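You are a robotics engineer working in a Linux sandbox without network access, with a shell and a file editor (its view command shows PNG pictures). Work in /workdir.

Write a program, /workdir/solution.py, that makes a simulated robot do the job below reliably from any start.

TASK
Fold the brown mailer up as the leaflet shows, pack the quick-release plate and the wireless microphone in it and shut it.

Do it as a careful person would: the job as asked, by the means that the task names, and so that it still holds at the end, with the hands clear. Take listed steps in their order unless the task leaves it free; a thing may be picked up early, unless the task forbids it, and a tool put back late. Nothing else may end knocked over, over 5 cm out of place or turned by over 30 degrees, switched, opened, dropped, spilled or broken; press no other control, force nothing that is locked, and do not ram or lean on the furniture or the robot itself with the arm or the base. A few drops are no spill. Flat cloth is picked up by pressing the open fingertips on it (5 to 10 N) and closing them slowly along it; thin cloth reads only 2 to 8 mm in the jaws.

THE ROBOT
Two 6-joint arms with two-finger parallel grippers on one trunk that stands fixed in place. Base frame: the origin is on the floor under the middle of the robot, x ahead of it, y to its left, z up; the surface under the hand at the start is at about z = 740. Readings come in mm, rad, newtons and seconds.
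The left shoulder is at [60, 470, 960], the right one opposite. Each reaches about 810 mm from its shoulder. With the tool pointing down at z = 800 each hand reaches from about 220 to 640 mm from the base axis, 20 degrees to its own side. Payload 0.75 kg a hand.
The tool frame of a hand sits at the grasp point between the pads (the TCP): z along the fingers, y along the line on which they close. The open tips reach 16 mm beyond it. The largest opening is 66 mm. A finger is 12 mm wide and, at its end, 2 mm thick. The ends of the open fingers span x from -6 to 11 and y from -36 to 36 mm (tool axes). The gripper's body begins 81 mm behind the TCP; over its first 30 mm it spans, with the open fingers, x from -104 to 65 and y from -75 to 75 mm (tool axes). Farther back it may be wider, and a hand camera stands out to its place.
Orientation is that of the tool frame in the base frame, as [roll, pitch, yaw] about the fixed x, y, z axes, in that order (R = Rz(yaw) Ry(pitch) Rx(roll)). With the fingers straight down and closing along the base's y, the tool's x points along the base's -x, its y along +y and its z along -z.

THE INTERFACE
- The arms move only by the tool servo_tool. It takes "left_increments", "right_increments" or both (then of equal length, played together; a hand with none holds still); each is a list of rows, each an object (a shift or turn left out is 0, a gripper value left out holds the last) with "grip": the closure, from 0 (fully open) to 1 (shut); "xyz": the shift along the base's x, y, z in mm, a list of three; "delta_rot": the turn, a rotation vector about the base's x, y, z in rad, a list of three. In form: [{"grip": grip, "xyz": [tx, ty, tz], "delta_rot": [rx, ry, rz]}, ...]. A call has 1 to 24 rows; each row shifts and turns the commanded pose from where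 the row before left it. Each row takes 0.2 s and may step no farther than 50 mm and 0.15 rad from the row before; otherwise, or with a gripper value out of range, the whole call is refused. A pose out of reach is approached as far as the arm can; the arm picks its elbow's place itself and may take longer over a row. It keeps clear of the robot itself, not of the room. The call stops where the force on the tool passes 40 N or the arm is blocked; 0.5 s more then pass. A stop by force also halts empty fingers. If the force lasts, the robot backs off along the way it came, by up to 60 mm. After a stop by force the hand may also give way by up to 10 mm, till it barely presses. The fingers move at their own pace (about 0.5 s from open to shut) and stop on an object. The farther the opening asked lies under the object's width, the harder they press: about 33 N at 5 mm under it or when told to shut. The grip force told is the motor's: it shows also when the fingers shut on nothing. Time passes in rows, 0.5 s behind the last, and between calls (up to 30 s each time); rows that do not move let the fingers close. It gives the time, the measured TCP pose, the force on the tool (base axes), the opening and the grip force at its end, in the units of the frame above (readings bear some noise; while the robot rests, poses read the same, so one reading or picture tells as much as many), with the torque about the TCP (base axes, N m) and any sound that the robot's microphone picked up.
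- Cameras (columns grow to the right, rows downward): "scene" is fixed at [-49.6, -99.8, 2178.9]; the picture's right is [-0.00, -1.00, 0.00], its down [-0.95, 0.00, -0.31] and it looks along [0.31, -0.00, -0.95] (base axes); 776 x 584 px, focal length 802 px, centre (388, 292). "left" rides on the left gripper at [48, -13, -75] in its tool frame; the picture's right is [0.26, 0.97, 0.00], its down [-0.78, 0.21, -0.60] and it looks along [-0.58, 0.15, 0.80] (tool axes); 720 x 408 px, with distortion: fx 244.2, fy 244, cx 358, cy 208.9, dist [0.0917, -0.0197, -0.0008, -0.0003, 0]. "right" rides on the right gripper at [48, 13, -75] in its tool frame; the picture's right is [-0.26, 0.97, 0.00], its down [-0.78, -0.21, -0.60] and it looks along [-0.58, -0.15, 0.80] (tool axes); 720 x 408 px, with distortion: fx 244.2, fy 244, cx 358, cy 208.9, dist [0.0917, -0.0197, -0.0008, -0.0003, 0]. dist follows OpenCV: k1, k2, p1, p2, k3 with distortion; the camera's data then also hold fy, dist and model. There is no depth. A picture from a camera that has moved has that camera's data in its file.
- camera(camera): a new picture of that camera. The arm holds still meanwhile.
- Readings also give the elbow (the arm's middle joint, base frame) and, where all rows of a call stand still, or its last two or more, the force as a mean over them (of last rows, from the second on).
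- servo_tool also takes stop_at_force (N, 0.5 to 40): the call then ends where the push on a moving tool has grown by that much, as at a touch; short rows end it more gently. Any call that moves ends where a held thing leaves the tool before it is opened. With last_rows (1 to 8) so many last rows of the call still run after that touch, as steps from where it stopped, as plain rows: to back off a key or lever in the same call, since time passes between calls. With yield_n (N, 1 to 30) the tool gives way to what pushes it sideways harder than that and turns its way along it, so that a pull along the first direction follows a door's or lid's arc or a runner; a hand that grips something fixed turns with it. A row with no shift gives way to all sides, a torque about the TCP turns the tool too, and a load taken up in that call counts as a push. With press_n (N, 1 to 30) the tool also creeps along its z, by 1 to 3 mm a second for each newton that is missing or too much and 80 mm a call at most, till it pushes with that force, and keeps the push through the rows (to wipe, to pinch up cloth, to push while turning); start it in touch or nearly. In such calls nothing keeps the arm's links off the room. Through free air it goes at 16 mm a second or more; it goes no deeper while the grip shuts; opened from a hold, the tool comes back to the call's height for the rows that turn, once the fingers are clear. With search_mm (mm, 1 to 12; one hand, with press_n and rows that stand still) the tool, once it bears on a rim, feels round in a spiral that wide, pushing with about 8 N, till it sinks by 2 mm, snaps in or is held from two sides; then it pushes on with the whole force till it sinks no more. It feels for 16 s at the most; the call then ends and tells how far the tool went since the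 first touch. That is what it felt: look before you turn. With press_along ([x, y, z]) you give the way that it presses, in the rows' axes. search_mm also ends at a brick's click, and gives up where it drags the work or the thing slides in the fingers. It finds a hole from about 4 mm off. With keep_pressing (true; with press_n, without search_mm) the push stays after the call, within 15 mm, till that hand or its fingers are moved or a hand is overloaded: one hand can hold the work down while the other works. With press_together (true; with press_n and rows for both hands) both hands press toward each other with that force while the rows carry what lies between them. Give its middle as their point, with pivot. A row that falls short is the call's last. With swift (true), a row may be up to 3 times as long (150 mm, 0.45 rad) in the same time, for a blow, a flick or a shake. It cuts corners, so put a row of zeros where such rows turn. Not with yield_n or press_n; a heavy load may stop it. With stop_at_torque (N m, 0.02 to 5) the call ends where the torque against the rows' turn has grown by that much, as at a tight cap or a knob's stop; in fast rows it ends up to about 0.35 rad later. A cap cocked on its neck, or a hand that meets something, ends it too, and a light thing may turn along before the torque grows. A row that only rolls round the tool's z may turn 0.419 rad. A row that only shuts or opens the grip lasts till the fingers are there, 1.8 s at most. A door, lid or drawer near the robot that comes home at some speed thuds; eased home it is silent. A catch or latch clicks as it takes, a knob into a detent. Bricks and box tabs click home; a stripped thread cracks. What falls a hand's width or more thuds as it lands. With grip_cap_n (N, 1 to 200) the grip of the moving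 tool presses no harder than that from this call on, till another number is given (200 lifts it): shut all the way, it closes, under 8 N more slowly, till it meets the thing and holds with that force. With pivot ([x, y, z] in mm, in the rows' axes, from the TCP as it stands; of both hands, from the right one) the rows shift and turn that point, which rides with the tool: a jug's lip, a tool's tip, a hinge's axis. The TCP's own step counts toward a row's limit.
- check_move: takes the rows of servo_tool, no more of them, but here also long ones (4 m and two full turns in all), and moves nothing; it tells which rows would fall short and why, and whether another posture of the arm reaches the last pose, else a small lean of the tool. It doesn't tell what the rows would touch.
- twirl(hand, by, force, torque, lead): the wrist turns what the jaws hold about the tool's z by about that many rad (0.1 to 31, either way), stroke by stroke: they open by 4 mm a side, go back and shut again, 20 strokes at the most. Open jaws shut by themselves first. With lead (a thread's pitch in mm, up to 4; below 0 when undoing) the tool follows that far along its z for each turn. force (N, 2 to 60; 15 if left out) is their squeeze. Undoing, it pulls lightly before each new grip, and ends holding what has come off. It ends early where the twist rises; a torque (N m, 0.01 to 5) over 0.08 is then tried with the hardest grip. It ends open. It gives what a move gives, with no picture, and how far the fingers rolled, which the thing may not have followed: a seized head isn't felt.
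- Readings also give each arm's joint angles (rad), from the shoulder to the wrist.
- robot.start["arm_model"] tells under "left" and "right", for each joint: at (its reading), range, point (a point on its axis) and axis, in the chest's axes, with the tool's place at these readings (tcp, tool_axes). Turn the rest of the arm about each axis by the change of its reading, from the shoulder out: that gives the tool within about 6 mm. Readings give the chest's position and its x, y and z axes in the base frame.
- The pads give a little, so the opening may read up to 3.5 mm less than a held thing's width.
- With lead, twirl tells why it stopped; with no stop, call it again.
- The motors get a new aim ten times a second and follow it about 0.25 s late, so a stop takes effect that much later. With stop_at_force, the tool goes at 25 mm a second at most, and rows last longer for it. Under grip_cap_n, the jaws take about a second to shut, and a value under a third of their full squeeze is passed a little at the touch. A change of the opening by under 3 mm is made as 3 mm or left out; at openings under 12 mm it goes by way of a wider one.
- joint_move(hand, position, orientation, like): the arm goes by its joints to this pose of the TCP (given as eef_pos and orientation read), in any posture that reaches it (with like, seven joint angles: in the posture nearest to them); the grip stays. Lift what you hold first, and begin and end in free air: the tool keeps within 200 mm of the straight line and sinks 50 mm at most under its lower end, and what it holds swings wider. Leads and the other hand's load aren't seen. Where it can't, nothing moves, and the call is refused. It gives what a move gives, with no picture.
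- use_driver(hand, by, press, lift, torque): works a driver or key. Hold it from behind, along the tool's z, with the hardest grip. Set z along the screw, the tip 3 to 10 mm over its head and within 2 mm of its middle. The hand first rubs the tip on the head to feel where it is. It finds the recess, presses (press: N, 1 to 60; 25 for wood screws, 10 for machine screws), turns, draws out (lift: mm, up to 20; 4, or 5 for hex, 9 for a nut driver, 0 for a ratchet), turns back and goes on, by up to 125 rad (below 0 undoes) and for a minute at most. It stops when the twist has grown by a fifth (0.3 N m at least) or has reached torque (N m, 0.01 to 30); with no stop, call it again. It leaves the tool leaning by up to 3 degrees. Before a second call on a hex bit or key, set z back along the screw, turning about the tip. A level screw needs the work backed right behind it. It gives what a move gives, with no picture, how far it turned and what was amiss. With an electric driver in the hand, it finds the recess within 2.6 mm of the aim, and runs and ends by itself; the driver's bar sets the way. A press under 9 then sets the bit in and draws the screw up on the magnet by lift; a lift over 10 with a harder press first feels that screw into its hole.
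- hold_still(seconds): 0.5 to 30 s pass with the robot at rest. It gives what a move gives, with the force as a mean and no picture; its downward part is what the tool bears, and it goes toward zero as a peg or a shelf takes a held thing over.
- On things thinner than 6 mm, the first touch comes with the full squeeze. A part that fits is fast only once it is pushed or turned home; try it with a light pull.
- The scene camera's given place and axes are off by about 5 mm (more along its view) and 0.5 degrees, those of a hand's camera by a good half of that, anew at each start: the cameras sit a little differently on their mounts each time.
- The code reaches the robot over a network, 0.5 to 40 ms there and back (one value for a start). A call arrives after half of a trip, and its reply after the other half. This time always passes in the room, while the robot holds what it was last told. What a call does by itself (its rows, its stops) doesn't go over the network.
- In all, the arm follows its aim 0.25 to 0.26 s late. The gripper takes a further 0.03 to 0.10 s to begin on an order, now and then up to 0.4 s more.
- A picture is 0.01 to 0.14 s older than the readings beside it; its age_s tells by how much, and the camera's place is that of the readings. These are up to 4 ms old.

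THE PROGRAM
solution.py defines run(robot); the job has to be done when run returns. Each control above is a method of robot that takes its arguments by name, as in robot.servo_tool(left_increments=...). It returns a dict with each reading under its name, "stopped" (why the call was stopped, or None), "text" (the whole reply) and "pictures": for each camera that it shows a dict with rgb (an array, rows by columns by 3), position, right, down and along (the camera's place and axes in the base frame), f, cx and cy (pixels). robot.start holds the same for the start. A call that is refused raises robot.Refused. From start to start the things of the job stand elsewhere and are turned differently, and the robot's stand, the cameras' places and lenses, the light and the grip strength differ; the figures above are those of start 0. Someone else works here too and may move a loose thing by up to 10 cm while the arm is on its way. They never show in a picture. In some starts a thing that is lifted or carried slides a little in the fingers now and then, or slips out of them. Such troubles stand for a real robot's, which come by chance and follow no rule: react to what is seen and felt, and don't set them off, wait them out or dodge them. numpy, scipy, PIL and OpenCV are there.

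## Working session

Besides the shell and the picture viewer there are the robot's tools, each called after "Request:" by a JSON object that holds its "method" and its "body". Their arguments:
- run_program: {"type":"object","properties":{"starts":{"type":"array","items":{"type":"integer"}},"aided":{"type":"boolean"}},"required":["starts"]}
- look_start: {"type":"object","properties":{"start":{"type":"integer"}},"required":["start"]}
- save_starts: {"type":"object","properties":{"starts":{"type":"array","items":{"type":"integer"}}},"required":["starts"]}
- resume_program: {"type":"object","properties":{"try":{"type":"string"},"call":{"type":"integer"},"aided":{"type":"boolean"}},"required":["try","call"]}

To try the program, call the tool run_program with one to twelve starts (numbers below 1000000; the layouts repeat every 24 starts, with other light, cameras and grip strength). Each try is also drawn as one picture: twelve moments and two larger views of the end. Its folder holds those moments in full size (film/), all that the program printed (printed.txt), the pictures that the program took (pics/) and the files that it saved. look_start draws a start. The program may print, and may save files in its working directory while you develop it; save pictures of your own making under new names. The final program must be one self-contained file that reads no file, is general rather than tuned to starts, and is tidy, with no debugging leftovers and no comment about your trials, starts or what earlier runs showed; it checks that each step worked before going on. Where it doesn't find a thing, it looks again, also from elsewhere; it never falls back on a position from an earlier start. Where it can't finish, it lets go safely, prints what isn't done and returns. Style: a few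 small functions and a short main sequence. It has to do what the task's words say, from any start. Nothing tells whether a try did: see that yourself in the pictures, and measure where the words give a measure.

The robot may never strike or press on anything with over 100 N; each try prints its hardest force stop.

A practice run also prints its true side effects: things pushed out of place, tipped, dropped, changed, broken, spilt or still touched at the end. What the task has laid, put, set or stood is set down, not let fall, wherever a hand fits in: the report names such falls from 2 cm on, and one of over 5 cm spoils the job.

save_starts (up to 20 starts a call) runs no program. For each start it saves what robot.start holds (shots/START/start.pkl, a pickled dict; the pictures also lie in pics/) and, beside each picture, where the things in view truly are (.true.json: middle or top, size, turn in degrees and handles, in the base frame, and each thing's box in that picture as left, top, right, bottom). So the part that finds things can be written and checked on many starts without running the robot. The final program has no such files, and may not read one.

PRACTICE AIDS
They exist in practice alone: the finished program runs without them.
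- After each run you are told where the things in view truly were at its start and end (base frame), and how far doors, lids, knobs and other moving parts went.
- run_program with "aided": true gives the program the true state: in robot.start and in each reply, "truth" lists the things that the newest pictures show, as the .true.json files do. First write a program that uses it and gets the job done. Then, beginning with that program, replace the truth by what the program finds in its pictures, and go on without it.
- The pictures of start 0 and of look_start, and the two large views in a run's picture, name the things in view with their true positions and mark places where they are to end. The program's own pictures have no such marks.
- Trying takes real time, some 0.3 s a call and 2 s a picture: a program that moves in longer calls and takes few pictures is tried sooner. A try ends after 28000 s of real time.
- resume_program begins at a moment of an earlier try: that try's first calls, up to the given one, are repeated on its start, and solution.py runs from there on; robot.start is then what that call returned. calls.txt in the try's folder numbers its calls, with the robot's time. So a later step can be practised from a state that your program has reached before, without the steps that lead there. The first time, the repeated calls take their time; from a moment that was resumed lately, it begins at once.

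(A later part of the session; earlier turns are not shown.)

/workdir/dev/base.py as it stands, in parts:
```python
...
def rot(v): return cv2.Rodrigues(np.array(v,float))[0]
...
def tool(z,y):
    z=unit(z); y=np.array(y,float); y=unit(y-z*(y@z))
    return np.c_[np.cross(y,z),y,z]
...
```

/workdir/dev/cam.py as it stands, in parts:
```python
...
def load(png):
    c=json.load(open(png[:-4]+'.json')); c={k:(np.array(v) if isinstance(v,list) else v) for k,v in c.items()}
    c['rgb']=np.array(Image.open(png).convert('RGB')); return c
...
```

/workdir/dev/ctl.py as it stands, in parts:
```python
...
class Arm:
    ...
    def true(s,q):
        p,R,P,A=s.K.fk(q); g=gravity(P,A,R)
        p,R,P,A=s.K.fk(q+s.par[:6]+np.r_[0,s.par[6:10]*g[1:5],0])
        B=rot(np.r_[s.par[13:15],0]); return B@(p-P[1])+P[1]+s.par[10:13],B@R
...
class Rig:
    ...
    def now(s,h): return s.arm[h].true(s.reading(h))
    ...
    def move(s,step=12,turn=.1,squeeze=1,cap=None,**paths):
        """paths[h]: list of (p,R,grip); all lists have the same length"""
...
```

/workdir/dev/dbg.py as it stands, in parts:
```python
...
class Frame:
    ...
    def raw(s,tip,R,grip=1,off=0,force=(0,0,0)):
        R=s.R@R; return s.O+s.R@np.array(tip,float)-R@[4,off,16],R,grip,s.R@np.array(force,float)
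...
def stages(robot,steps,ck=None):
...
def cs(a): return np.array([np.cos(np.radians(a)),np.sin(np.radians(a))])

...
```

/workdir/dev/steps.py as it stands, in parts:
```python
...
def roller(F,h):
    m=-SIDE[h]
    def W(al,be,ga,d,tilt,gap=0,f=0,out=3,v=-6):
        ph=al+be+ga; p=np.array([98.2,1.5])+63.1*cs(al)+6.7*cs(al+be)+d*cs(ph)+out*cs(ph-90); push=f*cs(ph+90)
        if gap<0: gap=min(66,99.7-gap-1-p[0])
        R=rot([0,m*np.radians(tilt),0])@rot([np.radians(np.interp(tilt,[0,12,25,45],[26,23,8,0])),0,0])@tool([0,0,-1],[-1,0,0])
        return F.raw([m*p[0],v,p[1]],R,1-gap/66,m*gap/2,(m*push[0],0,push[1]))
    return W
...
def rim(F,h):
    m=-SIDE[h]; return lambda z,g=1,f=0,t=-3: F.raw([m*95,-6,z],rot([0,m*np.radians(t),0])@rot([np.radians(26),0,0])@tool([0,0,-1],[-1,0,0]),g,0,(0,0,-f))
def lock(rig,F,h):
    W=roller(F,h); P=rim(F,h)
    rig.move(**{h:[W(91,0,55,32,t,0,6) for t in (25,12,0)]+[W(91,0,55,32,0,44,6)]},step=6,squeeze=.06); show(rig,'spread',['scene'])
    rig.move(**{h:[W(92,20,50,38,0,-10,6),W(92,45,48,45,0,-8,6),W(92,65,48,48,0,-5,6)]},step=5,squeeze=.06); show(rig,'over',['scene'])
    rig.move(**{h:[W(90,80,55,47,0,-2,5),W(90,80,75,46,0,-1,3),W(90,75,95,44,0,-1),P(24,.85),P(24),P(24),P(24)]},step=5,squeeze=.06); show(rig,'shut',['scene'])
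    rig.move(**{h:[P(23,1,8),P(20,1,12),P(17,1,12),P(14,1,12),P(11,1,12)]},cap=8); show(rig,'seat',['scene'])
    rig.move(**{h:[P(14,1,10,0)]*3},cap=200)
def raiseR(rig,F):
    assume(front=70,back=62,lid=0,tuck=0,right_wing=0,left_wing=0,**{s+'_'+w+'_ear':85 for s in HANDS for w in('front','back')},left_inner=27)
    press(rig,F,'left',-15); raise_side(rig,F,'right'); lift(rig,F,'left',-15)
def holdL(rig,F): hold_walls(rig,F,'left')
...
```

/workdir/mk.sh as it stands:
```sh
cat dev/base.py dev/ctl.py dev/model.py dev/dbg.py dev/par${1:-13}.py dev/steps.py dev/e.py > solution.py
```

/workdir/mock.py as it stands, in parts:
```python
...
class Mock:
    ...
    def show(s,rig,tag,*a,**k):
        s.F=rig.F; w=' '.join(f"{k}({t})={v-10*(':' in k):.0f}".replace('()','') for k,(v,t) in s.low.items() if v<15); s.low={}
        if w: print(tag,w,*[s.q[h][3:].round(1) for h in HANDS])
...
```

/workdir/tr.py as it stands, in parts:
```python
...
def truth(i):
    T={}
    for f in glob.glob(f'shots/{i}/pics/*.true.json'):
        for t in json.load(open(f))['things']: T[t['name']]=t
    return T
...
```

Request:
{"method": "resume_program", "body": {"try": "050_start13", "call": 135, "aided": true}}

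```text
start 13: the program ran to its end; ended at 261 s after 8 calls; force stops 0; side effects: return box right side is still touched; return box right inner is still touched; return box left front ear is still touched; return box left back ear is still touched; picture: runs/051_start13/film.png
truly, at the start (base frame, mm): brown mailer middle [287.0, -17.0, 741.0], turned -85.0 degrees; quick-release plate middle [507.0, 217.0, 748.0], turned 1.0 degrees; brown mailer inside top [291.0, -17.0, 743.0], turned -85.0 degrees; wireless microphone middle [451.0, -298.0, 749.0], turned 132.0 degrees; brown mailer left back ear middle [367.0, 113.0, 741.0], turned to 0.0 degrees (shut 90.0, open 0.0); brown mailer left lid wing middle [461.0, 110.0, 741.0], turned to 0.0 degrees (shut 90.0, open 0.0); brown mailer left wall top middle [272.0, 147.0, 741.0], turned to 0.0 degrees (shut 90.0, open 0.0); brown mailer left inner wall middle [269.0, 181.0, 741.0], turned to 0.0 degrees (shut 90.0, open 0.0); brown mailer left outer wall middle [275.0, 112.0, 741.0], turned to 0.0 degrees (shut 90.0, open 0.0); brown mailer back wall middle [380.0, -9.0, 741.0], turned to -0.0 degrees (shut 90.0, open 0.0); brown mailer lid middle [470.0, 0.0, 741.0], turned to -0.0 degrees (shut 90.0, open 0.0); brown mailer left front ear middle [184.0, 97.0, 741.0], turned to -0.0 degrees (shut 90.0, open 0.0); brown mailer tuck flap middle [558.0, 7.0, 741.0], turned to -0.0 degrees (shut 90.0, open 0.0); brown mailer right inner wall middle [305.0, -215.0, 741.0], turned to 0.0 degrees (shut 90.0, open 0.0); brown mailer right wall top middle [302.0, -181.0, 741.0], turned to 0.0 degrees (shut 90.0, open 0.0); brown mailer right outer wall middle [298.0, -147.0, 741.0], turned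 to 0.0 degrees (shut 90.0, open 0.0)
truly, at the end (base frame, mm): brown mailer middle [415.0, -7.0, 741.0], turned -93.0 degrees; quick-release plate middle [404.0, 432.0, 748.0], turned 90.0 degrees; brown mailer inside top [419.0, -7.0, 743.0], turned -93.0 degrees; wireless microphone middle [401.0, -432.0, 749.0], turned 91.0 degrees; brown mailer right outer wall middle [410.0, -105.0, 773.0], turned to 90.4 degrees (shut 90.0, open 0.0); brown mailer right inner wall middle [411.0, -99.0, 777.0], turned to 119.0 degrees (shut 90.0, open 0.0); brown mailer right front ear middle [377.0, -100.0, 772.0], turned to 90.0 degrees (shut 90.0, open 0.0); brown mailer right wall top middle [410.0, -102.0, 806.0], turned to 60.6 degrees (shut 90.0, open 0.0); brown mailer right back ear middle [446.0, -104.0, 773.0], turned to 90.0 degrees (shut 90.0, open 0.0); brown mailer left front ear middle [386.0, 90.0, 772.0], turned to 87.7 degrees (shut 90.0, open 0.0); brown mailer left back ear middle [456.0, 89.0, 773.0], turned to 82.3 degrees (shut 90.0, open 0.0); brown mailer left outer wall middle [422.0, 123.0, 742.0], turned to 0.7 degrees (shut 90.0, open 0.0); brown mailer left wall top middle [423.0, 157.0, 742.0], turned to 0.9 degrees (shut 90.0, open 0.0); brown mailer left lid wing middle [488.0, 100.0, 865.0], turned to 0.2 degrees (shut 90.0, open 0.0); brown mailer front wall middle [354.0, -4.0, 773.0], turned to 90.4 degrees (shut 90.0, open 0.0); brown mailer back wall middle [478.0, -10.0, 773.0], turned to 87.6 degrees (shut 90.0, open 0.0)
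truly, parts that move: brown mailer left back ear turns from 90 (shut) to 0 (open) degrees: 0 at the start, 0 to 164.7 on the way, 82.3 at the end; brown mailer left lid wing turns from 90 (shut) to 0 (open) degrees: 0 at the start, 0 to 0.3 on the way, 0.2 at the end; brown mailer left wall top turns from 90 (shut) to 0 (open) degrees: 0 at the start, 0 to 12.4 on the way, 0.9 at the end; brown mailer left inner wall turns from 90 (shut) to 0 (open) degrees: 0 at the start, 0 to 48.1 on the way, 20.6 at the end; brown mailer left outer wall turns from 90 (shut) to 0 (open) degrees: 0 at the start, 0 to 3.6 on the way, 0.7 at the end; brown mailer back wall turns from 90 (shut) to 0 (open) degrees: -0 at the start, -0 to 87.6 on the way, 87.6 at the end; brown mailer lid turns from 90 (shut) to 0 (open) degrees: -0 at the start, -0.3 to -0 on the way, -0.2 at the end; brown mailer left front ear turns from 90 (shut) to 0 (open) degrees: -0 at the start, -0 to 171.3 on the way, 87.7 at the end
again [420.0, -4.0, 747.0] -90.0 3 | F90 B87 lfe94 lbe90 rfe90 rbe90 lo3 lt1 ro90 rt58 ri122 | l[0,-2,-2]F[-1,2,14] r[0,1,-1]F[4,4,-9]w8
('seat', 13) [416.0, -7.0, 741.0] -92.0 0 | F90 B87 lfe88 lbe84 rfe90 rbe90 lo1 lt1 ro90 rt61 ri119 | l[0,-2,-3]F[-3,1,14] r[-6,-3,-4]F[-4,-5,19]w9
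again [419.0, -5.0, 748.0] -91.0 4 | F90 B88 lfe94 lbe90 rfe90 rbe90 lo4 lt1 ro90 rt58 ri122 | l[0,-1,-2]F[-2,2,14]w6 r[0,1,0]F[3,5,-9]w8
('seat', 18) [415.0, -7.0, 741.0] -93.0 0 | F90 B88 lfe88 lbe82 rfe90 rbe90 lo1 lt1 ro90 rt61 ri119 | l[1,-1,-3]F[-2,1,13] r[-7,-3,-4]F[-6,-5,23]w10
## seat2 call 143 t 260.6
```

```bash
cd /workdir && python3 -c "
import json
T=json.load(open('shots/13/'+[f for f in __import__('os').listdir('shots/13') if f.endswith('scene.true.json')][0])) if any(f.endswith('true.json') for f in __import__('os').listdir('shots/13')) else None
print(T)
" | cut -c1-300; ls shots/13 shots/13/* | head -20; cat tr.py
```

```text
None
shots/13/start.pkl

shots/13:
pics
start.pkl

shots/13/pics:
000_left.json
000_left.png
000_left.true.json
000_right.json
000_right.png
000_right.true.json
000_scene.json
000_scene.png
000_scene.true.json
import json,glob,pickle,numpy as np
def truth(i):
    T={}
    for f in glob.glob(f'shots/{i}/pics/*.true.json'):
        for t in json.load(open(f))['things']: T[t['name']]=t
    return T
if __name__=='__main__':
  for i in range(24):
    try: d=pickle.load(open(f'shots/{i}/start.pkl','rb'))
    except: continue
    T=truth(i)
    print(i,[(n[:9],T[n]['centre'],T[n]['size'],T[n]['yaw']) for n in ['brown mailer','quick-release plate','wireless microphone'] if n in T], [n for n in T if 'mailer' not in n and n not in ('quick-release plate','wireless microphone')])
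```

```bash
cd /workdir && python3 -c "
from tr import truth
T=truth(13)
for k,t in T.items():
    if 'left' in k: continue
    print({a:b for a,b in t.items() if a not in('box',)})
" | cut -c1-330; python3 - <<'E'
import json
for f in ('runs/051_start13/pics',):
    import os; print(sorted(os.listdir('/workdir/'+f)))
E
```

```text
{'name': 'brown mailer', 'centre': [287.0, -17.0, 741.0], 'size': [196.0, 123.0, 3.0], 'yaw': -85.0, 'tilt': 0, 'foot_top_z': [740.0, 743.0]}
{'name': 'quick-release plate', 'centre': [507.0, 217.0, 748.0], 'size': [50.0, 90.0, 17.0], 'yaw': 1.0, 'tilt': 0, 'foot_top_z': [740.0, 756.0]}
{'name': 'brown mailer inside', 'top': [291.0, -17.0, 743.0], 'size': [152.0, 96.0], 'yaw': -85.0}
{'name': 'wireless microphone', 'centre': [451.0, -298.0, 749.0], 'size': [46.0, 50.0, 18.0], 'yaw': 132.0, 'tilt': 0, 'foot_top_z': [740.0, 758.0]}
{'name': 'brown mailer back wall', 'centre': [380.0, -9.0, 741.0], 'moves': 'turns', 'axis': [0.09, -1.0, 0.0], 'pivot': [348.0, -12.0, 741.0], 'now': -0.0, 'shut_open': [90.0, 0.0]}
{'name': 'brown mailer lid', 'centre': [470.0, 0.0, 741.0], 'moves': 'turns', 'axis': [0.09, -1.0, 0.0], 'pivot': [411.0, -6.0, 741.0], 'now': -0.0, 'shut_open': [90.0, 0.0]}
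{'name': 'brown mailer tuck flap', 'centre': [558.0, 7.0, 741.0], 'handles': [[578.0, 9.0, 741.0]], 'moves': 'turns', 'axis': [0.09, -1.0, 0.0], 'pivot': [530.0, 5.0, 741.0], 'now': -0.0, 'shut_open': [90.0, 0.0]}
{'name': 'brown mailer right inner wall', 'centre': [305.0, -215.0, 741.0], 'handles': [[307.0, -239.0, 741.0]], 'moves': 'turns', 'axis': [-1.0, -0.09, 0.0], 'pivot': [302.0, -184.0, 741.0], 'now': 0.0, 'shut_open': [90.0, 0.0]}
{'name': 'brown mailer right wall top', 'centre': [302.0, -181.0, 741.0], 'moves': 'turns', 'axis': [-1.0, -0.09, 0.0], 'pivot': [301.0, -178.0, 741.0], 'now': 0.0, 'shut_open': [90.0, 0.0]}
{'name': 'brown mailer right outer wall', 'centre': [298.0, -147.0, 741.0], 'moves': 'turns', 'axis': [-1.0, -0.09, 0.0], 'pivot': [296.0, -115.0, 741.0], 'now': 0.0, 'shut_open': [90.0, 0.0]}
['173_scene.json', '173_scene.png', '175_scene.json', '175_scene.png', '177_scene.json', '177_scene.png', '179_scene.json', '179_scene.png']
```

```bash
cd /workdir && cat > dev/e.py <<'E'
def fine(rig,F,h='right'):
    W=roller(F,h); P=rim(F,h)
    rig.move(**{h:[W(91,0,55,32,t,0,6) for t in (25,12,0)]+[W(91,0,55,32,0,44,6)]},step=6,squeeze=.06); show(rig,'spread',['scene'])
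    for a in ((91.5,10,52,35,0,-10,6),(92,20,50,38,0,-10,6),(92,32,49,41,0,-9,6),(92,45,48,45,0,-8,6),(92,65,48,48,0,-5,6)):
        rig.move(**{h:[W(*a)]},step=5,squeeze=.06); show(rig,a[1],['scene',h]); p,R=rig.now(h); g=rig.r[h+'_width']
        print('   tip',(F.R.T@(p+R@[4,g/2,16]-F.O)).round(1),g)
def run(robot): stages(robot,[fine],'050_start13/holdL.pkl')
E
sh mk.sh
```

```text
(no output)
```

Request:
{"method": "resume_program", "body": {"try": "050_start13", "call": 126, "aided": true}}

```text
start 13: the program ran to its end; ended at 244 s after 17 calls; force stops 0; side effects: return box right inner is still touched; return box left front ear is still touched; return box left back ear is still touched; picture: runs/052_start13/film.png
truly, at the start (base frame, mm): brown mailer middle [287.0, -17.0, 741.0], turned -85.0 degrees; quick-release plate middle [507.0, 217.0, 748.0], turned 1.0 degrees; brown mailer inside top [291.0, -17.0, 743.0], turned -85.0 degrees; wireless microphone middle [451.0, -298.0, 749.0], turned 132.0 degrees; brown mailer left back ear middle [367.0, 113.0, 741.0], turned to 0.0 degrees (shut 90.0, open 0.0); brown mailer left lid wing middle [461.0, 110.0, 741.0], turned to 0.0 degrees (shut 90.0, open 0.0); brown mailer left wall top middle [272.0, 147.0, 741.0], turned to 0.0 degrees (shut 90.0, open 0.0); brown mailer left inner wall middle [269.0, 181.0, 741.0], turned to 0.0 degrees (shut 90.0, open 0.0); brown mailer left outer wall middle [275.0, 112.0, 741.0], turned to 0.0 degrees (shut 90.0, open 0.0); brown mailer back wall middle [380.0, -9.0, 741.0], turned to -0.0 degrees (shut 90.0, open 0.0); brown mailer lid middle [470.0, 0.0, 741.0], turned to -0.0 degrees (shut 90.0, open 0.0); brown mailer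 left front ear middle [184.0, 97.0, 741.0], turned to -0.0 degrees (shut 90.0, open 0.0); brown mailer tuck flap middle [558.0, 7.0, 741.0], turned to -0.0 degrees (shut 90.0, open 0.0); brown mailer right inner wall middle [305.0, -215.0, 741.0], turned to 0.0 degrees (shut 90.0, open 0.0); brown mailer right wall top middle [302.0, -181.0, 741.0], turned to 0.0 degrees (shut 90.0, open 0.0); brown mailer right outer wall middle [298.0, -147.0, 741.0], turned to 0.0 degrees (shut 90.0, open 0.0)
truly, at the end (base frame, mm): brown mailer middle [419.0, -3.0, 741.0], turned -89.0 degrees; quick-release plate middle [404.0, 432.0, 748.0], turned 90.0 degrees; brown mailer inside top [423.0, -3.0, 743.0], turned -89.0 degrees; wireless microphone middle [401.0, -432.0, 749.0], turned 91.0 degrees; brown mailer right inner wall middle [420.0, -74.0, 794.0], turned to 109.4 degrees (shut 90.0, open 0.0); brown mailer right wall top middle [421.0, -100.0, 808.0], turned to 14.0 degrees (shut 90.0, open 0.0); brown mailer right outer wall middle [421.0, -101.0, 773.0], turned to 90.1 degrees (shut 90.0, open 0.0); brown mailer right front ear middle [386.0, -98.0, 772.0], turned to 89.7 degrees (shut 90.0, open 0.0); brown mailer left front ear middle [384.0, 90.0, 772.0], turned to 93.8 degrees (shut 90.0, open 0.0); brown mailer left back ear middle [454.0, 92.0, 773.0], turned to 90.3 degrees (shut 90.0, open 0.0); brown mailer right back ear middle [457.0, -97.0, 773.0], turned to 89.7 degrees (shut 90.0, open 0.0); brown mailer left outer wall middle [418.0, 127.0, 742.0], turned to 0.3 degrees (shut 90.0, open 0.0); brown mailer left lid wing middle [488.0, 108.0, 865.0], turned to 0.2 degrees (shut 90.0, open 0.0); brown mailer left wall top middle [417.0, 162.0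, 742.0], turned to 0.9 degrees (shut 90.0, open 0.0); brown mailer front wall middle [357.0, -4.0, 773.0], turned to 89.3 degrees (shut 90.0, open 0.0); brown mailer right lid wing middle [491.0, -112.0, 865.0], turned to 0.0 degrees (shut 90.0, open 0.0)
truly, parts that move: brown mailer left back ear turns from 90 (shut) to 0 (open) degrees: 0 at the start, 0 to 164.7 on the way, 90.3 at the end; brown mailer left lid wing turns from 90 (shut) to 0 (open) degrees: 0 at the start, 0 to 0.3 on the way, 0.2 at the end; brown mailer left wall top turns from 90 (shut) to 0 (open) degrees: 0 at the start, 0 to 12.4 on the way, 0.9 at the end; brown mailer left inner wall turns from 90 (shut) to 0 (open) degrees: 0 at the start, 0 to 48.1 on the way, 20.6 at the end; brown mailer left outer wall turns from 90 (shut) to 0 (open) degrees: 0 at the start, 0 to 0.5 on the way, 0.3 at the end; brown mailer back wall turns from 90 (shut) to 0 (open) degrees: -0 at the start, -0 to 86.5 on the way, 86.5 at the end; brown mailer lid turns from 90 (shut) to 0 (open) degrees: -0 at the start, -0.3 to -0 on the way, -0.2 at the end; brown mailer left front ear turns from 90 (shut) to 0 (open) degrees: -0 at the start, -0 to 171.3 on the way, 93.8 at the end
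spread [419.0, -3.0, 741.0] -89.0 0 | F89 B86 lfe93 lbe90 rbe90 lt1 ro90 rt12 ri45 | l[-2,-2,-2]F[-4,2,15] r[-4,3,0]F[7,12,-1]
10 [419.0, -3.0, 741.0] -89.0 0 | F89 B86 lfe94 lbe90 rbe90 lt1 ro90 rt16 ri54 | l[-2,-2,-2]F[-4,2,15] r[-3,1,-4]F[-8,-13,2]
   tip [63.7 -9.2 85.5] 44.0
20 [419.0, -3.0, 741.0] -89.0 0 | F89 B86 lfe94 lbe90 rbe90 lt1 ro90 rt16 ri61 | l[-2,-2,-2]F[-5,2,14] r[-2,0,-4]F[-7,-13,3]
   tip [58.7 -8.4 81.3] 49.7
32 [419.0, -3.0, 741.0] -89.0 0 | F89 lfe94 lbe90 rfe90 rbe90 lt1 ro90 rt16 ri72 | l[-2,-3,-2]F[-5,1,14] r[-1,-1,-4]F[-6,-10,5]
   tip [53.3 -7.3 73.9] 55.1
45 [419.0, -3.0, 741.0] -89.0 0 | F89 lfe94 lbe90 rfe90 rbe90 lt1 ro90 rt16 ri86 | l[-2,-3,-2]F[-3,2,15]w6 r[-1,-2,-4]F[-5,-10,4]
   tip [48.2 -6.8 63.7] 60.8
65 [419.0, -3.0, 741.0] -89.0 0 | F89 lfe94 lbe90 rfe90 rbe90 lt1 ro90 rt14 ri109 | l[-2,-3,-2]F[-3,1,14]w6 r[0,-4,-6]F[-6,-8,5]
   tip [49.6 -5.3 43.6] 57.8
## fine call 143 t 244.4
```

```bash
cd /workdir && python3 - <<'E'
s=open('dev/steps.py').read()
s=s.replace("def W(al,be,ga,d,tilt,gap=0,f=0,out=3,v=-6):","def W(al,be,ga,d,tilt,gap=0,f=0,out=3,v=-6,drag=0):")
s=s.replace("push=f*cs(ph+90)\n","push=f*cs(ph+90)+drag*f*cs(ph)\n")
old=s[s.index("def lock(rig,F,h):"):s.index("    rig.move(**{h:[P(23,1,8)")]
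new='''def lock(rig,F,h):
    W=roller(F,h); P=rim(F,h)
    rig.move(**{h:[W(91,0,52,d,t,0,6) for t,d in ((25,26),(12,20),(0,16))]+[W(91,0,52,16,0,26,6)]},step=6,squeeze=.06); show(rig,'spread',['scene'])
    for a in ((10,52,19,0,-10,14),(25,48,24,0,-10,13),(45,48,31,0,-9,10),(65,48,38,0,-7,8),(85,48,45,0,-5,7)):
        rig.move(**{h:[W(91,*a,drag=.5)]},step=5,squeeze=.06); show(rig,a[0],['scene']); p,R=rig.now(h); g=rig.r[h+'_width']
        print('   tip',(F.R.T@(p+R@[4,-SIDE[h]*g/2,16]-F.O)).round(1),g)
    rig.move(**{h:[W(90,85,65,47,0,-2,5),W(90,80,80,47,0,-1,3),W(90,75,95,46,0,-1),P(22,.85),P(22),P(22),P(22)]},step=5,squeeze=.06); show(rig,'shut',['scene'])
'''
s=s.replace(old,new).replace("[P(23,1,8),P(20,1,12)","[P(21,1,8),P(19,1,12)")
open('dev/steps.py','w').write(s)
E
cat > dev/e.py <<'E'
def run(robot): stages(robot,[lockR],'050_start13/holdL.pkl')
E
sh mk.sh; cat mock.py | head -60
```

```text
import sys,pickle,runpy,numpy as np
sys.path.insert(0,'dev')
from base import *
exec(open('dev/ctl.py').read().split('class Arm')[0])
import shape
class Mock:
    class Refused(Exception): pass
    def __init__(s,n):
        s.start=pickle.load(open(f'shots/{n}/start.pkl','rb')); s.start['truth']=__import__('json').load(open(f'shots/{n}/pics/000_scene.true.json'))['things']; s.K={h:Kin(s.start['arm_model'][h]) for h in HANDS}
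        s.q={h:joints(s.start,h) for h in HANDS}; s.c={h:pose(s.start,h) for h in HANDS}; s.g={h:0 for h in HANDS}; s.t=0; s.n=0
    def reply(s):
        r=dict(stopped=None,text='',time=s.t,pictures={}); s.n+=1
        for h in HANDS:
            p,R=s.K[h].fk(s.q[h])[:2]
            r.update({h+'_eef_pos':p,h+'_orientation':Rot.from_matrix(R).as_euler('xyz'),h+'_joint angles':np.insert(s.q[h],2,0),h+'_ft_force':np.zeros(3),h+'_finger_force':0,h+'_width':66*(1-s.g[h])})
        return r
    def joint_move(s,hand,position,orientation,like):
        s.rig=s.G['RIG'][0]; s.F=s.rig.F; q0=s.q[hand]
        s.c[hand]=(np.array(position),Rot.from_euler('xyz',orientation).as_matrix()); q1,e=s.K[hand].ik(*s.c[hand],np.delete(like,2)); s.t+=2
        s.rig.sent={hand:[s.K[hand].fk(q0+(q1-q0)*t)[:2] for t in np.linspace(0,1,12)]}; s.i=0; s.q[hand]=q1
        for _ in range(12): s.check()
        return s.reply()
    def servo_tool(s,**k):
        s.rig=s.G['RIG'][0]; s.F=s.rig.F
        if s.rig.sent is not s.last: s.last=s.rig.sent; s.i=0
        for i in range(max(len(v) for n,v in k.items() if 'incr' in n)):
            for h,row in [(h,k[h+'_increments'][i]) for h in HANDS if h+'_increments' in k]:
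                p,R=s.c[h]; s.c[h]=(p+row.get('xyz',0),rot(row.get('delta_rot',[0,0,0]))@R); s.g[h]=row.get('grip',s.g[h])
                a=s.K[h]; q,e=a.ik(*s.c[h],s.q[h]); g=gravity(*a.fk(q)[2:],s.c[h][1]); s.q[h]=q+np.array([0,2.8*g[1],1.4*g[2],0,0,0])/1000
            s.check()
        for h in HANDS: s.q[h]=s.rig.arm[h].q
        s.t+=.5+.2*max(len(v) for n,v in k.items() if 'incr' in n); return s.reply()
    def check(s):
        P={h:s.rig.sent[h][min(s.i,len(s.rig.sent[h])-1)] if h in s.rig.sent else s.rig.goal[h] for h in HANDS}; s.i+=1; C={h:shape.cloud(h,s.g[h])@P[h][1].T+P[h][0] for h in HANDS}
        m={}; tag={}
        d,i,n,h,o=min((*shape.who(h,s.g[h],*P[h],C[o]),h,o) for h,o in(HANDS,HANDS[::-1])); m['hands']=d; tag['hands']=f'{h[0]}.{n}/{shape.NAMES[i//125]}'
        for h in HANDS:
            c=C[h]; m['plat'+h[0]]=np.maximum(c[:,0]-176,c[:,2]-838).min(); m['low'+h[0]]=c[1000:,2].min()-740; m['J6'+h[0]]=(3.14-abs(s.q[h][5]))*50; m['J4'+h[0]]=(3.14-abs(s.q[h][3]))*50; m['J5'+h[0]]=abs(s.q[h][4])*50; m['elb'+h[0]]=s.q[h][2]*40
        if s.F is not None:
            T=s.G['folded'](s.G['STATE'])
            for n,v in s.G['STATE'].items():
                X=(s.grid(n)@T[n][0].T+T[n][1])@s.F.R.T+s.F.O
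                for h in HANDS:
                    d,i,w=shape.who(h,s.g[h],*P[h],X,body=n not in s.G['AVOID']); m[h[0]+':'+n]=d+10; tag[h[0]+':'+n]=w
        for k,v in m.items():
            if v<s.low.get(k,(999,))[0]: s.low[k]=(v,tag.get(k,''))
    def show(s,rig,tag,*a,**k):
        s.F=rig.F; w=' '.join(f"{k}({t})={v-10*(':' in k):.0f}".replace('()','') for k,(v,t) in s.low.items() if v<15); s.low={}
        if w: print(tag,w,*[s.q[h][3:].round(1) for h in HANDS])
    low={}; F=None; last=None
    def grid(s,n):
        o=np.array(s.G['PANELS'][n][3],float); e=np.concatenate([np.linspace(a,b,6) for a,b in zip(o,np.roll(o,1,0))]); c=o.mean(0)
        e=np.concatenate([c+(e-c)*k for k in(1,.7,.35)]); return np.c_[e,0*e[:,0]]
    def camera(s,camera): s.n+=1; return dict(pictures={camera:s.start['pictures'][camera]},truth=[])
    def check_move(s,**k): return dict(text='')
    def sync(s,rig):
        for h,a in rig.arm.items(): s.c[h]=a.cmd; s.q[h]=a.q; s.g[h]=a.grip
        rig.r=s.reply()
    def hold_still(s,seconds): s.t+=seconds; return s.reply()
if __name__=='__main__':
```

Request:
{"method": "resume_program", "body": {"try": "050_start13", "call": 126, "aided": true}}

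```text
start 13: the program ran to its end; ended at 251 s after 17 calls; force stops 0; side effects: return box right side is still touched; return box right inner is still touched; return box left front ear is still touched; return box left back ear is still touched; picture: runs/053_start13/film.png
truly, at the start (base frame, mm): brown mailer middle [287.0, -17.0, 741.0], turned -85.0 degrees; quick-release plate middle [507.0, 217.0, 748.0], turned 1.0 degrees; brown mailer inside top [291.0, -17.0, 743.0], turned -85.0 degrees; wireless microphone middle [451.0, -298.0, 749.0], turned 132.0 degrees; brown mailer left back ear middle [367.0, 113.0, 741.0], turned to 0.0 degrees (shut 90.0, open 0.0); brown mailer left lid wing middle [461.0, 110.0, 741.0], turned to 0.0 degrees (shut 90.0, open 0.0); brown mailer left wall top middle [272.0, 147.0, 741.0], turned to 0.0 degrees (shut 90.0, open 0.0); brown mailer left inner wall middle [269.0, 181.0, 741.0], turned to 0.0 degrees (shut 90.0, open 0.0); brown mailer left outer wall middle [275.0, 112.0, 741.0], turned to 0.0 degrees (shut 90.0, open 0.0); brown mailer back wall middle [380.0, -9.0, 741.0], turned to -0.0 degrees (shut 90.0, open 0.0); brown mailer lid middle [470.0, 0.0, 741.0], turned to -0.0 degrees (shut 90.0, open 0.0); brown mailer left front ear middle [184.0, 97.0, 741.0], turned to -0.0 degrees (shut 90.0, open 0.0); brown mailer tuck flap middle [558.0, 7.0, 741.0], turned to -0.0 degrees (shut 90.0, open 0.0); brown mailer right inner wall middle [305.0, -215.0, 741.0], turned to 0.0 degrees (shut 90.0, open 0.0); brown mailer right wall top middle [302.0, -181.0, 741.0], turned to 0.0 degrees (shut 90.0, open 0.0); brown mailer right outer wall middle [298.0, -147.0, 741.0], turned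 to 0.0 degrees (shut 90.0, open 0.0)
truly, at the end (base frame, mm): brown mailer middle [420.0, -5.0, 741.0], turned -89.0 degrees; quick-release plate middle [404.0, 432.0, 748.0], turned 90.0 degrees; brown mailer inside top [424.0, -5.0, 743.0], turned -89.0 degrees; wireless microphone middle [401.0, -432.0, 749.0], turned 91.0 degrees; brown mailer right outer wall middle [421.0, -103.0, 773.0], turned to 90.4 degrees (shut 90.0, open 0.0); brown mailer right inner wall middle [421.0, -97.0, 777.0], turned to 119.7 degrees (shut 90.0, open 0.0); brown mailer right front ear middle [386.0, -101.0, 772.0], turned to 89.9 degrees (shut 90.0, open 0.0); brown mailer right wall top middle [421.0, -100.0, 806.0], turned to 59.9 degrees (shut 90.0, open 0.0); brown mailer left front ear middle [384.0, 89.0, 772.0], turned to 91.1 degrees (shut 90.0, open 0.0); brown mailer left back ear middle [455.0, 91.0, 773.0], turned to 87.7 degrees (shut 90.0, open 0.0); brown mailer right back ear middle [456.0, -100.0, 773.0], turned to 89.9 degrees (shut 90.0, open 0.0); brown mailer left outer wall middle [418.0, 125.0, 742.0], turned to 0.7 degrees (shut 90.0, open 0.0); brown mailer left lid wing middle [488.0, 106.0, 865.0], turned to 0.2 degrees (shut 90.0, open 0.0); brown mailer left wall top middle [418.0, 160.0, 742.0], turned to 0.9 degrees (shut 90.0, open 0.0); brown mailer front wall middle [358.0, -6.0, 773.0], turned to 89.5 degrees (shut 90.0, open 0.0); brown mailer back wall middle [483.0, -5.0, 773.0], turned to 86.8 degrees (shut 90.0, open 0.0)
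truly, parts that move: brown mailer left back ear turns from 90 (shut) to 0 (open) degrees: 0 at the start, 0 to 90.3 on the way, 87.7 at the end; brown mailer left lid wing turns from 90 (shut) to 0 (open) degrees: 0 at the start, 0 to 0.2 on the way, 0.2 at the end; brown mailer left wall top turns from 90 (shut) to 0 (open) degrees: 0 at the start, 0 to 0.9 on the way, 0.9 at the end; brown mailer left inner wall turns from 90 (shut) to 0 (open) degrees: 0 at the start, 0 to 0 on the way, 0 at the end; brown mailer left outer wall turns from 90 (shut) to 0 (open) degrees: 0 at the start, 0 to 0.7 on the way, 0.7 at the end; brown mailer back wall turns from 90 (shut) to 0 (open) degrees: -0 at the start, -0 to 86.8 on the way, 86.8 at the end; brown mailer lid turns from 90 (shut) to 0 (open) degrees: -0 at the start, -0 to -0 on the way, -0 at the end; brown mailer left front ear turns from 90 (shut) to 0 (open) degrees: -0 at the start, -0 to 93.8 on the way, 91.1 at the end
spread [419.0, -3.0, 741.0] -89.0 0 | F89 lfe93 lbe90 rfe90 rbe90 lt1 ro90 rt11 ri40 | l[-2,-2,-2]F[-4,3,14] r[-3,4,2]F[8,11,0]
10 [419.0, -3.0, 741.0] -89.0 0 | F89 lfe94 lbe90 rfe90 rbe90 lt1 ro90 rt25 ri50 | l[-2,-3,-2]F[-5,2,15] r[-9,16,-2]F[-5,-12,5]
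   tip [ 63.6 -15.6  81. ] 28.9
25 [419.0, -3.0, 741.0] -89.0 0 | F89 lfe94 lbe90 rfe90 rbe90 lt1 ro90 rt26 ri58 | l[-2,-2,-2]F[-4,1,15] r[-10,12,-4]F[-6,-11,4]
   tip [ 58.9 -16.   76.1] 37.3
45 [419.0, -3.0, 741.0] -89.0 0 | F89 lfe94 lbe90 rfe90 rbe90 lt1 ro90 rt28 ri77 | l[-2,-3,-2]F[-4,2,15] r[-8,5,-7]F[-8,-11,5]
   tip [ 56.2 -14.7  62.8] 46.7
65 [419.0, -3.0, 741.0] -89.0 0 | F89 lfe94 lbe90 rfe90 rbe90 lt1 ro90 rt26 ri100 | l[-2,-3,-2]F[-4,2,15]w6 r[-4,-1,-8]F[-7,-8,5]
   tip [ 56.9 -10.5  46.5] 49.7
85 [419.0, -3.0, 741.0] -89.0 0 | F89 B87 lfe94 lbe90 rfe90 rbe89 lt1 ro88 rt23 ri124 | l[-2,-3,-2]F[-4,2,14]w6 r[-2,-6,-10]F[2,5,5]
   tip [62.9 -8.4 25.9] 46.7
shut [421.0, -5.0, 742.0] -89.0 0 | F90 B87 lfe92 lbe89 rfe90 rbe90 lo1 lt1 ro90 rt57 ri122 | l[-1,-3,-2]F[-3,1,14]w6 r[1,0,-1]F[-4,-8,3]w8
seat [421.0, -5.0, 741.0] -89.0 0 | F90 B87 lfe92 lbe88 rfe90 rbe90 lo1 lt1 ro90 rt60 ri120 | l[-1,-3,-2]F[-3,1,14]w6 r[-1,-1,0]F[2,0,14]w9
## lockR call 143 t 250.8
```

```bash
cd /workdir && ls runs/052_start13/pics | grep png; cat crop.py; python3 crop.py v/a.png 100 0 620 408 1 $(ls runs/052_start13/pics/*right.png | sed -n '1p;2p;4p;5p')
```

```text
160_left.png
163_scene.png
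165_scene.png
166_right.png
168_scene.png
169_right.png
171_scene.png
172_right.png
174_scene.png
175_right.png
177_scene.png
178_right.png
import sys,cv2,numpy as np,glob
# crop.py out x0 y0 x1 y1 scale files...
o=sys.argv[1]; x0,y0,x1,y1=map(int,sys.argv[2:6]); k=float(sys.argv[6]); I=[]
for f in sys.argv[7:]:
    im=cv2.imread(f)[y0:y1,x0:x1]; im=(255*(im/255.)**.7).astype(np.uint8); I.append(cv2.resize(im,None,fx=k,fy=k,interpolation=cv2.INTER_CUBIC))
n=2 if len(I)>2 else len(I)
while len(I)%n: I.append(I[0]*0)
cv2.imwrite(o,np.vstack([np.hstack(I[i:i+n]) for i in range(0,len(I),n)]))
```

View /workdir/v/a.png

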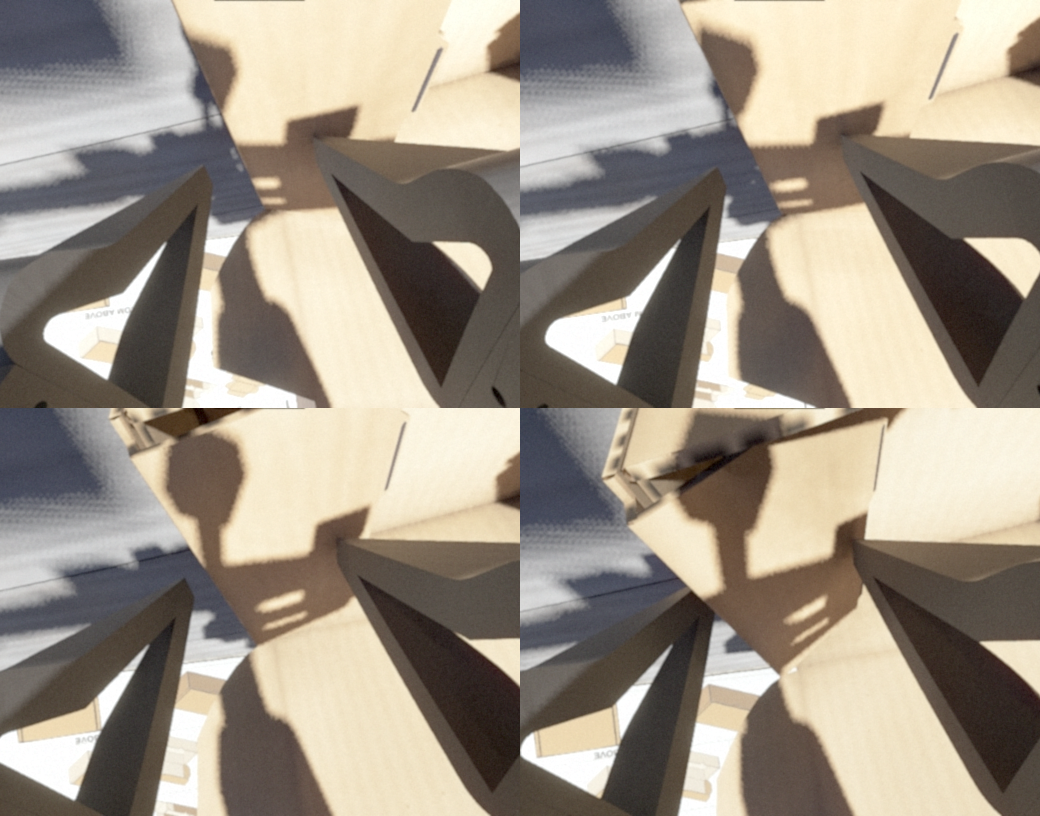

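```bash
cd /workdir && cat > dev/e.py <<'E'
def fine(rig,F,h='right'):
    W=roller(F,h); P=rim(F,h)
    rig.move(**{h:[W(91,8,40,d,t,0,3) for t,d in ((42,20),(40,10))]},step=6); show(rig,'at',['scene',h])
    for be,ga,t,f,dr in ((10,42,38,8,0),(15,45,32,16,0),(25,45,25,22,0),(40,45,15,24,0),(55,45,5,24,.2),(70,45,0,24,.45),(85,45,0,24,.7)):
        rig.move(**{h:[W(91,be,ga,10,t,0,f,drag=dr)]},step=5); show(rig,be,['scene']+[h]*(be in(25,55,85))); p,R=rig.now(h); g=rig.r[h+'_width']
        print('   tip',(F.R.T@(p+R@[4,g/2,16]-F.O)).round(1),g)
def run(robot): stages(robot,[fine],'050_start13/holdL.pkl')
E
sh mk.sh; python3 mock.py | grep -v update | tail
```

```text
   tip [89.6 -6.  79.6] 0.0
   tip [88.  -6.  78.5] 0.0
   tip [85.7 -6.  76.7] 0.0
   tip [82.9 -6.  73.3] 0.0
   tip [81.2 -6.  69.4] 0.0
   tip [80.5 -6.  65.1] 0.0
   tip [80.9 -6.  60.8] 0.0
## fine call 134 t 7.200000000000001
time 7 calls 9
```

Request:
{"method": "resume_program", "body": {"try": "050_start13", "call": 126, "aided": true}}

```text
start 13: the program ran to its end; ended at 241 s after 20 calls; force stops 0; side effects: return box right inner is still touched; return box left front ear is still touched; return box left back ear is still touched; picture: runs/054_start13/film.png
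truly, at the start (base frame, mm): brown mailer middle [287.0, -17.0, 741.0], turned -85.0 degrees; quick-release plate middle [507.0, 217.0, 748.0], turned 1.0 degrees; brown mailer inside top [291.0, -17.0, 743.0], turned -85.0 degrees; wireless microphone middle [451.0, -298.0, 749.0], turned 132.0 degrees; brown mailer left back ear middle [367.0, 113.0, 741.0], turned to 0.0 degrees (shut 90.0, open 0.0); brown mailer left lid wing middle [461.0, 110.0, 741.0], turned to 0.0 degrees (shut 90.0, open 0.0); brown mailer left wall top middle [272.0, 147.0, 741.0], turned to 0.0 degrees (shut 90.0, open 0.0); brown mailer left inner wall middle [269.0, 181.0, 741.0], turned to 0.0 degrees (shut 90.0, open 0.0); brown mailer left outer wall middle [275.0, 112.0, 741.0], turned to 0.0 degrees (shut 90.0, open 0.0); brown mailer back wall middle [380.0, -9.0, 741.0], turned to -0.0 degrees (shut 90.0, open 0.0); brown mailer lid middle [470.0, 0.0, 741.0], turned to -0.0 degrees (shut 90.0, open 0.0); brown mailer left front ear middle [184.0, 97.0, 741.0], turned to -0.0 degrees (shut 90.0, open 0.0); brown mailer tuck flap middle [558.0, 7.0, 741.0], turned to -0.0 degrees (shut 90.0, open 0.0); brown mailer right inner wall middle [305.0, -215.0, 741.0], turned to 0.0 degrees (shut 90.0, open 0.0); brown mailer right wall top middle [302.0, -181.0, 741.0], turned to 0.0 degrees (shut 90.0, open 0.0); brown mailer right outer wall middle [298.0, -147.0, 741.0], turned to 0.0 degrees (shut 90.0, open 0.0)
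truly, at the end (base frame, mm): brown mailer middle [419.0, -3.0, 741.0], turned -89.0 degrees; quick-release plate middle [404.0, 432.0, 748.0], turned 90.0 degrees; brown mailer inside top [423.0, -3.0, 743.0], turned -89.0 degrees; wireless microphone middle [401.0, -432.0, 749.0], turned 91.0 degrees; brown mailer right wall top middle [421.0, -100.0, 804.0], turned to 92.0 degrees (shut 90.0, open 0.0); brown mailer right inner wall middle [420.0, -84.0, 776.0], turned to 66.0 degrees (shut 90.0, open 0.0); brown mailer right front ear middle [387.0, -99.0, 772.0], turned to 89.5 degrees (shut 90.0, open 0.0); brown mailer right outer wall middle [421.0, -102.0, 773.0], turned to 88.8 degrees (shut 90.0, open 0.0); brown mailer left front ear middle [384.0, 90.0, 772.0], turned to 92.5 degrees (shut 90.0, open 0.0); brown mailer left back ear middle [453.0, 92.0, 772.0], turned to 88.9 degrees (shut 90.0, open 0.0); brown mailer right back ear middle [455.0, -98.0, 772.0], turned to 89.5 degrees (shut 90.0, open 0.0); brown mailer left outer wall middle [417.0, 127.0, 742.0], turned to 0.3 degrees (shut 90.0, open 0.0); brown mailer left lid wing middle [483.0, 108.0, 865.0], turned to 0.2 degrees (shut 90.0, open 0.0); brown mailer left wall top middle [417.0, 161.0, 742.0], turned to 0.9 degrees (shut 90.0, open 0.0); brown mailer front wall middle [358.0, -4.0, 773.0], turned to 90.2 degrees (shut 90.0, open 0.0); brown mailer right lid wing middle [486.0, -113.0, 865.0], turned to 0.0 degrees (shut 90.0, open 0.0)
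truly, parts that move: brown mailer left back ear turns from 90 (shut) to 0 (open) degrees: 0 at the start, 0 to 89.9 on the way, 88.9 at the end; brown mailer left lid wing turns from 90 (shut) to 0 (open) degrees: 0 at the start, 0 to 0.2 on the way, 0.2 at the end; brown mailer left wall top turns from 90 (shut) to 0 (open) degrees: 0 at the start, 0 to 0.9 on the way, 0.9 at the end; brown mailer left inner wall turns from 90 (shut) to 0 (open) degrees: 0 at the start, 0 to 0 on the way, 0 at the end; brown mailer left outer wall turns from 90 (shut) to 0 (open) degrees: 0 at the start, 0 to 0.4 on the way, 0.3 at the end; brown mailer back wall turns from 90 (shut) to 0 (open) degrees: -0 at the start, -0 to -0 on the way, -0 at the end; brown mailer lid turns from 90 (shut) to 0 (open) degrees: -0 at the start, -0 to -0 on the way, -0 at the end; brown mailer left front ear turns from 90 (shut) to 0 (open) degrees: -0 at the start, -0 to 93.4 on the way, 92.5 at the end
at [419.0, -3.0, 741.0] -89.0 0 | F89 lfe93 lbe90 rfe90 rbe90 lt1 ro90 rt5 ri30 | l[-2,-2,-2]F[-5,3,15] r[-3,1,2]F[8,4,-2]
10 [419.0, -3.0, 742.0] -89.0 0 | F89 lfe93 lbe90 rfe90 rbe90 lt1 ro90 rt9 ri33 | l[-2,-2,-2]F[-6,3,15] r[-3,2,0]F[-4,-6,-3]
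   tip [88.1 -8.8 80. ] 0.0
15 [419.0, -3.0, 741.0] -89.0 0 | F89 lfe93 lbe90 rfe90 rbe90 lt1 ro90 rt13 ri41 | l[-2,-2,-2]F[-4,2,15] r[-3,2,0]F[0,-5,0]
   tip [85.8 -9.  78.2] 0.0
25 [419.0, -3.0, 741.0] -89.0 0 | F89 lfe93 lbe90 rfe89 rbe89 lt1 ro88 rt43 ri53 | l[-2,-2,-2]F[-4,2,16] r[-5,2,-6]F[-2,-6,9]
   tip [ 84.1 -10.8  71.1] 0.0
40 [419.0, -3.0, 741.0] -89.0 0 | F89 lfe93 lbe90 rfe89 rbe88 lt1 ro81 rt73 ri44 | l[-2,-2,-2]F[-4,3,14]w6 r[-9,-5,-9]F[-1,-1,18]
   tip [ 88.6 -15.4  64.3] 0.0
55 [419.0, -3.0, 741.0] -89.0 0 | F90 lfe93 lbe90 rfe89 rbe100 lt1 ro86 rt73 ri45 | l[-2,-2,-3]F[-3,1,12]w6 r[-9,-1,-6]F[-9,-8,18]
   tip [ 81.8 -15.1  63.4] 0.0
70 [419.0, -3.0, 741.0] -89.0 0 | F90 lfe93 lbe90 rfe89 rbe102 lt1 ro88 rt73 ri46 | l[-1,-2,-3]F[-3,2,13]w6 r[-9,0,-2]F[-10,-9,21]
   tip [ 80.1 -15.2  62.9] 0.0
85 [419.0, -3.0, 741.0] -89.0 0 | F90 lfe93 lbe89 rfe90 rbe90 lt1 ro89 rt92 ri66 | l[-1,-2,-3]F[-5,1,16]w6 r[-9,-2,-7]F[3,13,14]
   tip [ 83.  -15.4  53.6] 0.0
## fine call 146 t 241.3
```

```bash
cd /workdir
python3 - <<'E'
s=open('dev/steps.py').read()
old=s[s.index("def lock(rig,F,h):"):s.index("def raiseR")]
new='''def straddle(F,h,du=0):
    m=-SIDE[h]
    def S(u,z,tilt,gap,f=0,way=270):
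        R=rot([0,m*np.radians(tilt),0])@rot([np.radians(np.interp(tilt,[0,12,25,45],[26,23,8,0])),0,0])@tool([0,0,-1],[-1,0,0])
        return F.raw([m*(u+du),-3,z],R,1-gap/66,m*gap/2,(m*f*cs(way)[0],0,f*cs(way)[1]))
    return S
def lock(rig,F,h,du=0):
    S=straddle(F,h,du); P=rim(F,h)
    def tip(tag):
        show(rig,tag,['scene']); p,R=rig.now(h); g=rig.r[h+'_width']; print('   tip',(F.R.T@(p+R@[4,-SIDE[h]*g/2,16]-F.O)).round(1),g)
    rig.move(**{h:[S(82,88,30,0,3,225),S(86,83,15,0,3,225),S(87,82,15,26,3,225)]},step=6,squeeze=.06); tip('spread')
    rig.move(**{h:[S(86,78,15,26,14,240),S(83,71,12,26,21,245)]},step=3); tip('bend')
    rig.move(**{h:[S(80,63,6,26,21,252),S(77,54,0,26,16,260),S(76,42,0,26,10,270)]},step=4); tip('over')
    rig.move(**{h:[S(82,30,0,19,6),P(22,.85),P(22),P(22),P(22)]},step=5,squeeze=.06); tip('shut')
    rig.move(**{h:[P(21,1,8),P(19,1,12),P(17,1,12),P(14,1,12),P(11,1,12)]},cap=8); show(rig,'seat',['scene'])
    rig.move(**{h:[P(14,1,10,0)]*3},cap=200)
'''
s=s.replace(old,new)
open('dev/steps.py','w').write(s)
E
cat > dev/e.py <<'E'
def run(robot): stages(robot,[lockR,release,raiseL,lockL],'050_start13/holdL.pkl')
E
sh mk.sh; python3 mock.py | grep -v "update\|tip" | tail
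```

```text
## lockR call 132 t 12.4
## release call 134 t 15.8
## raiseL call 139 t 27.4
## lockL call 145 t 39.800000000000004
time 40 calls 20
```

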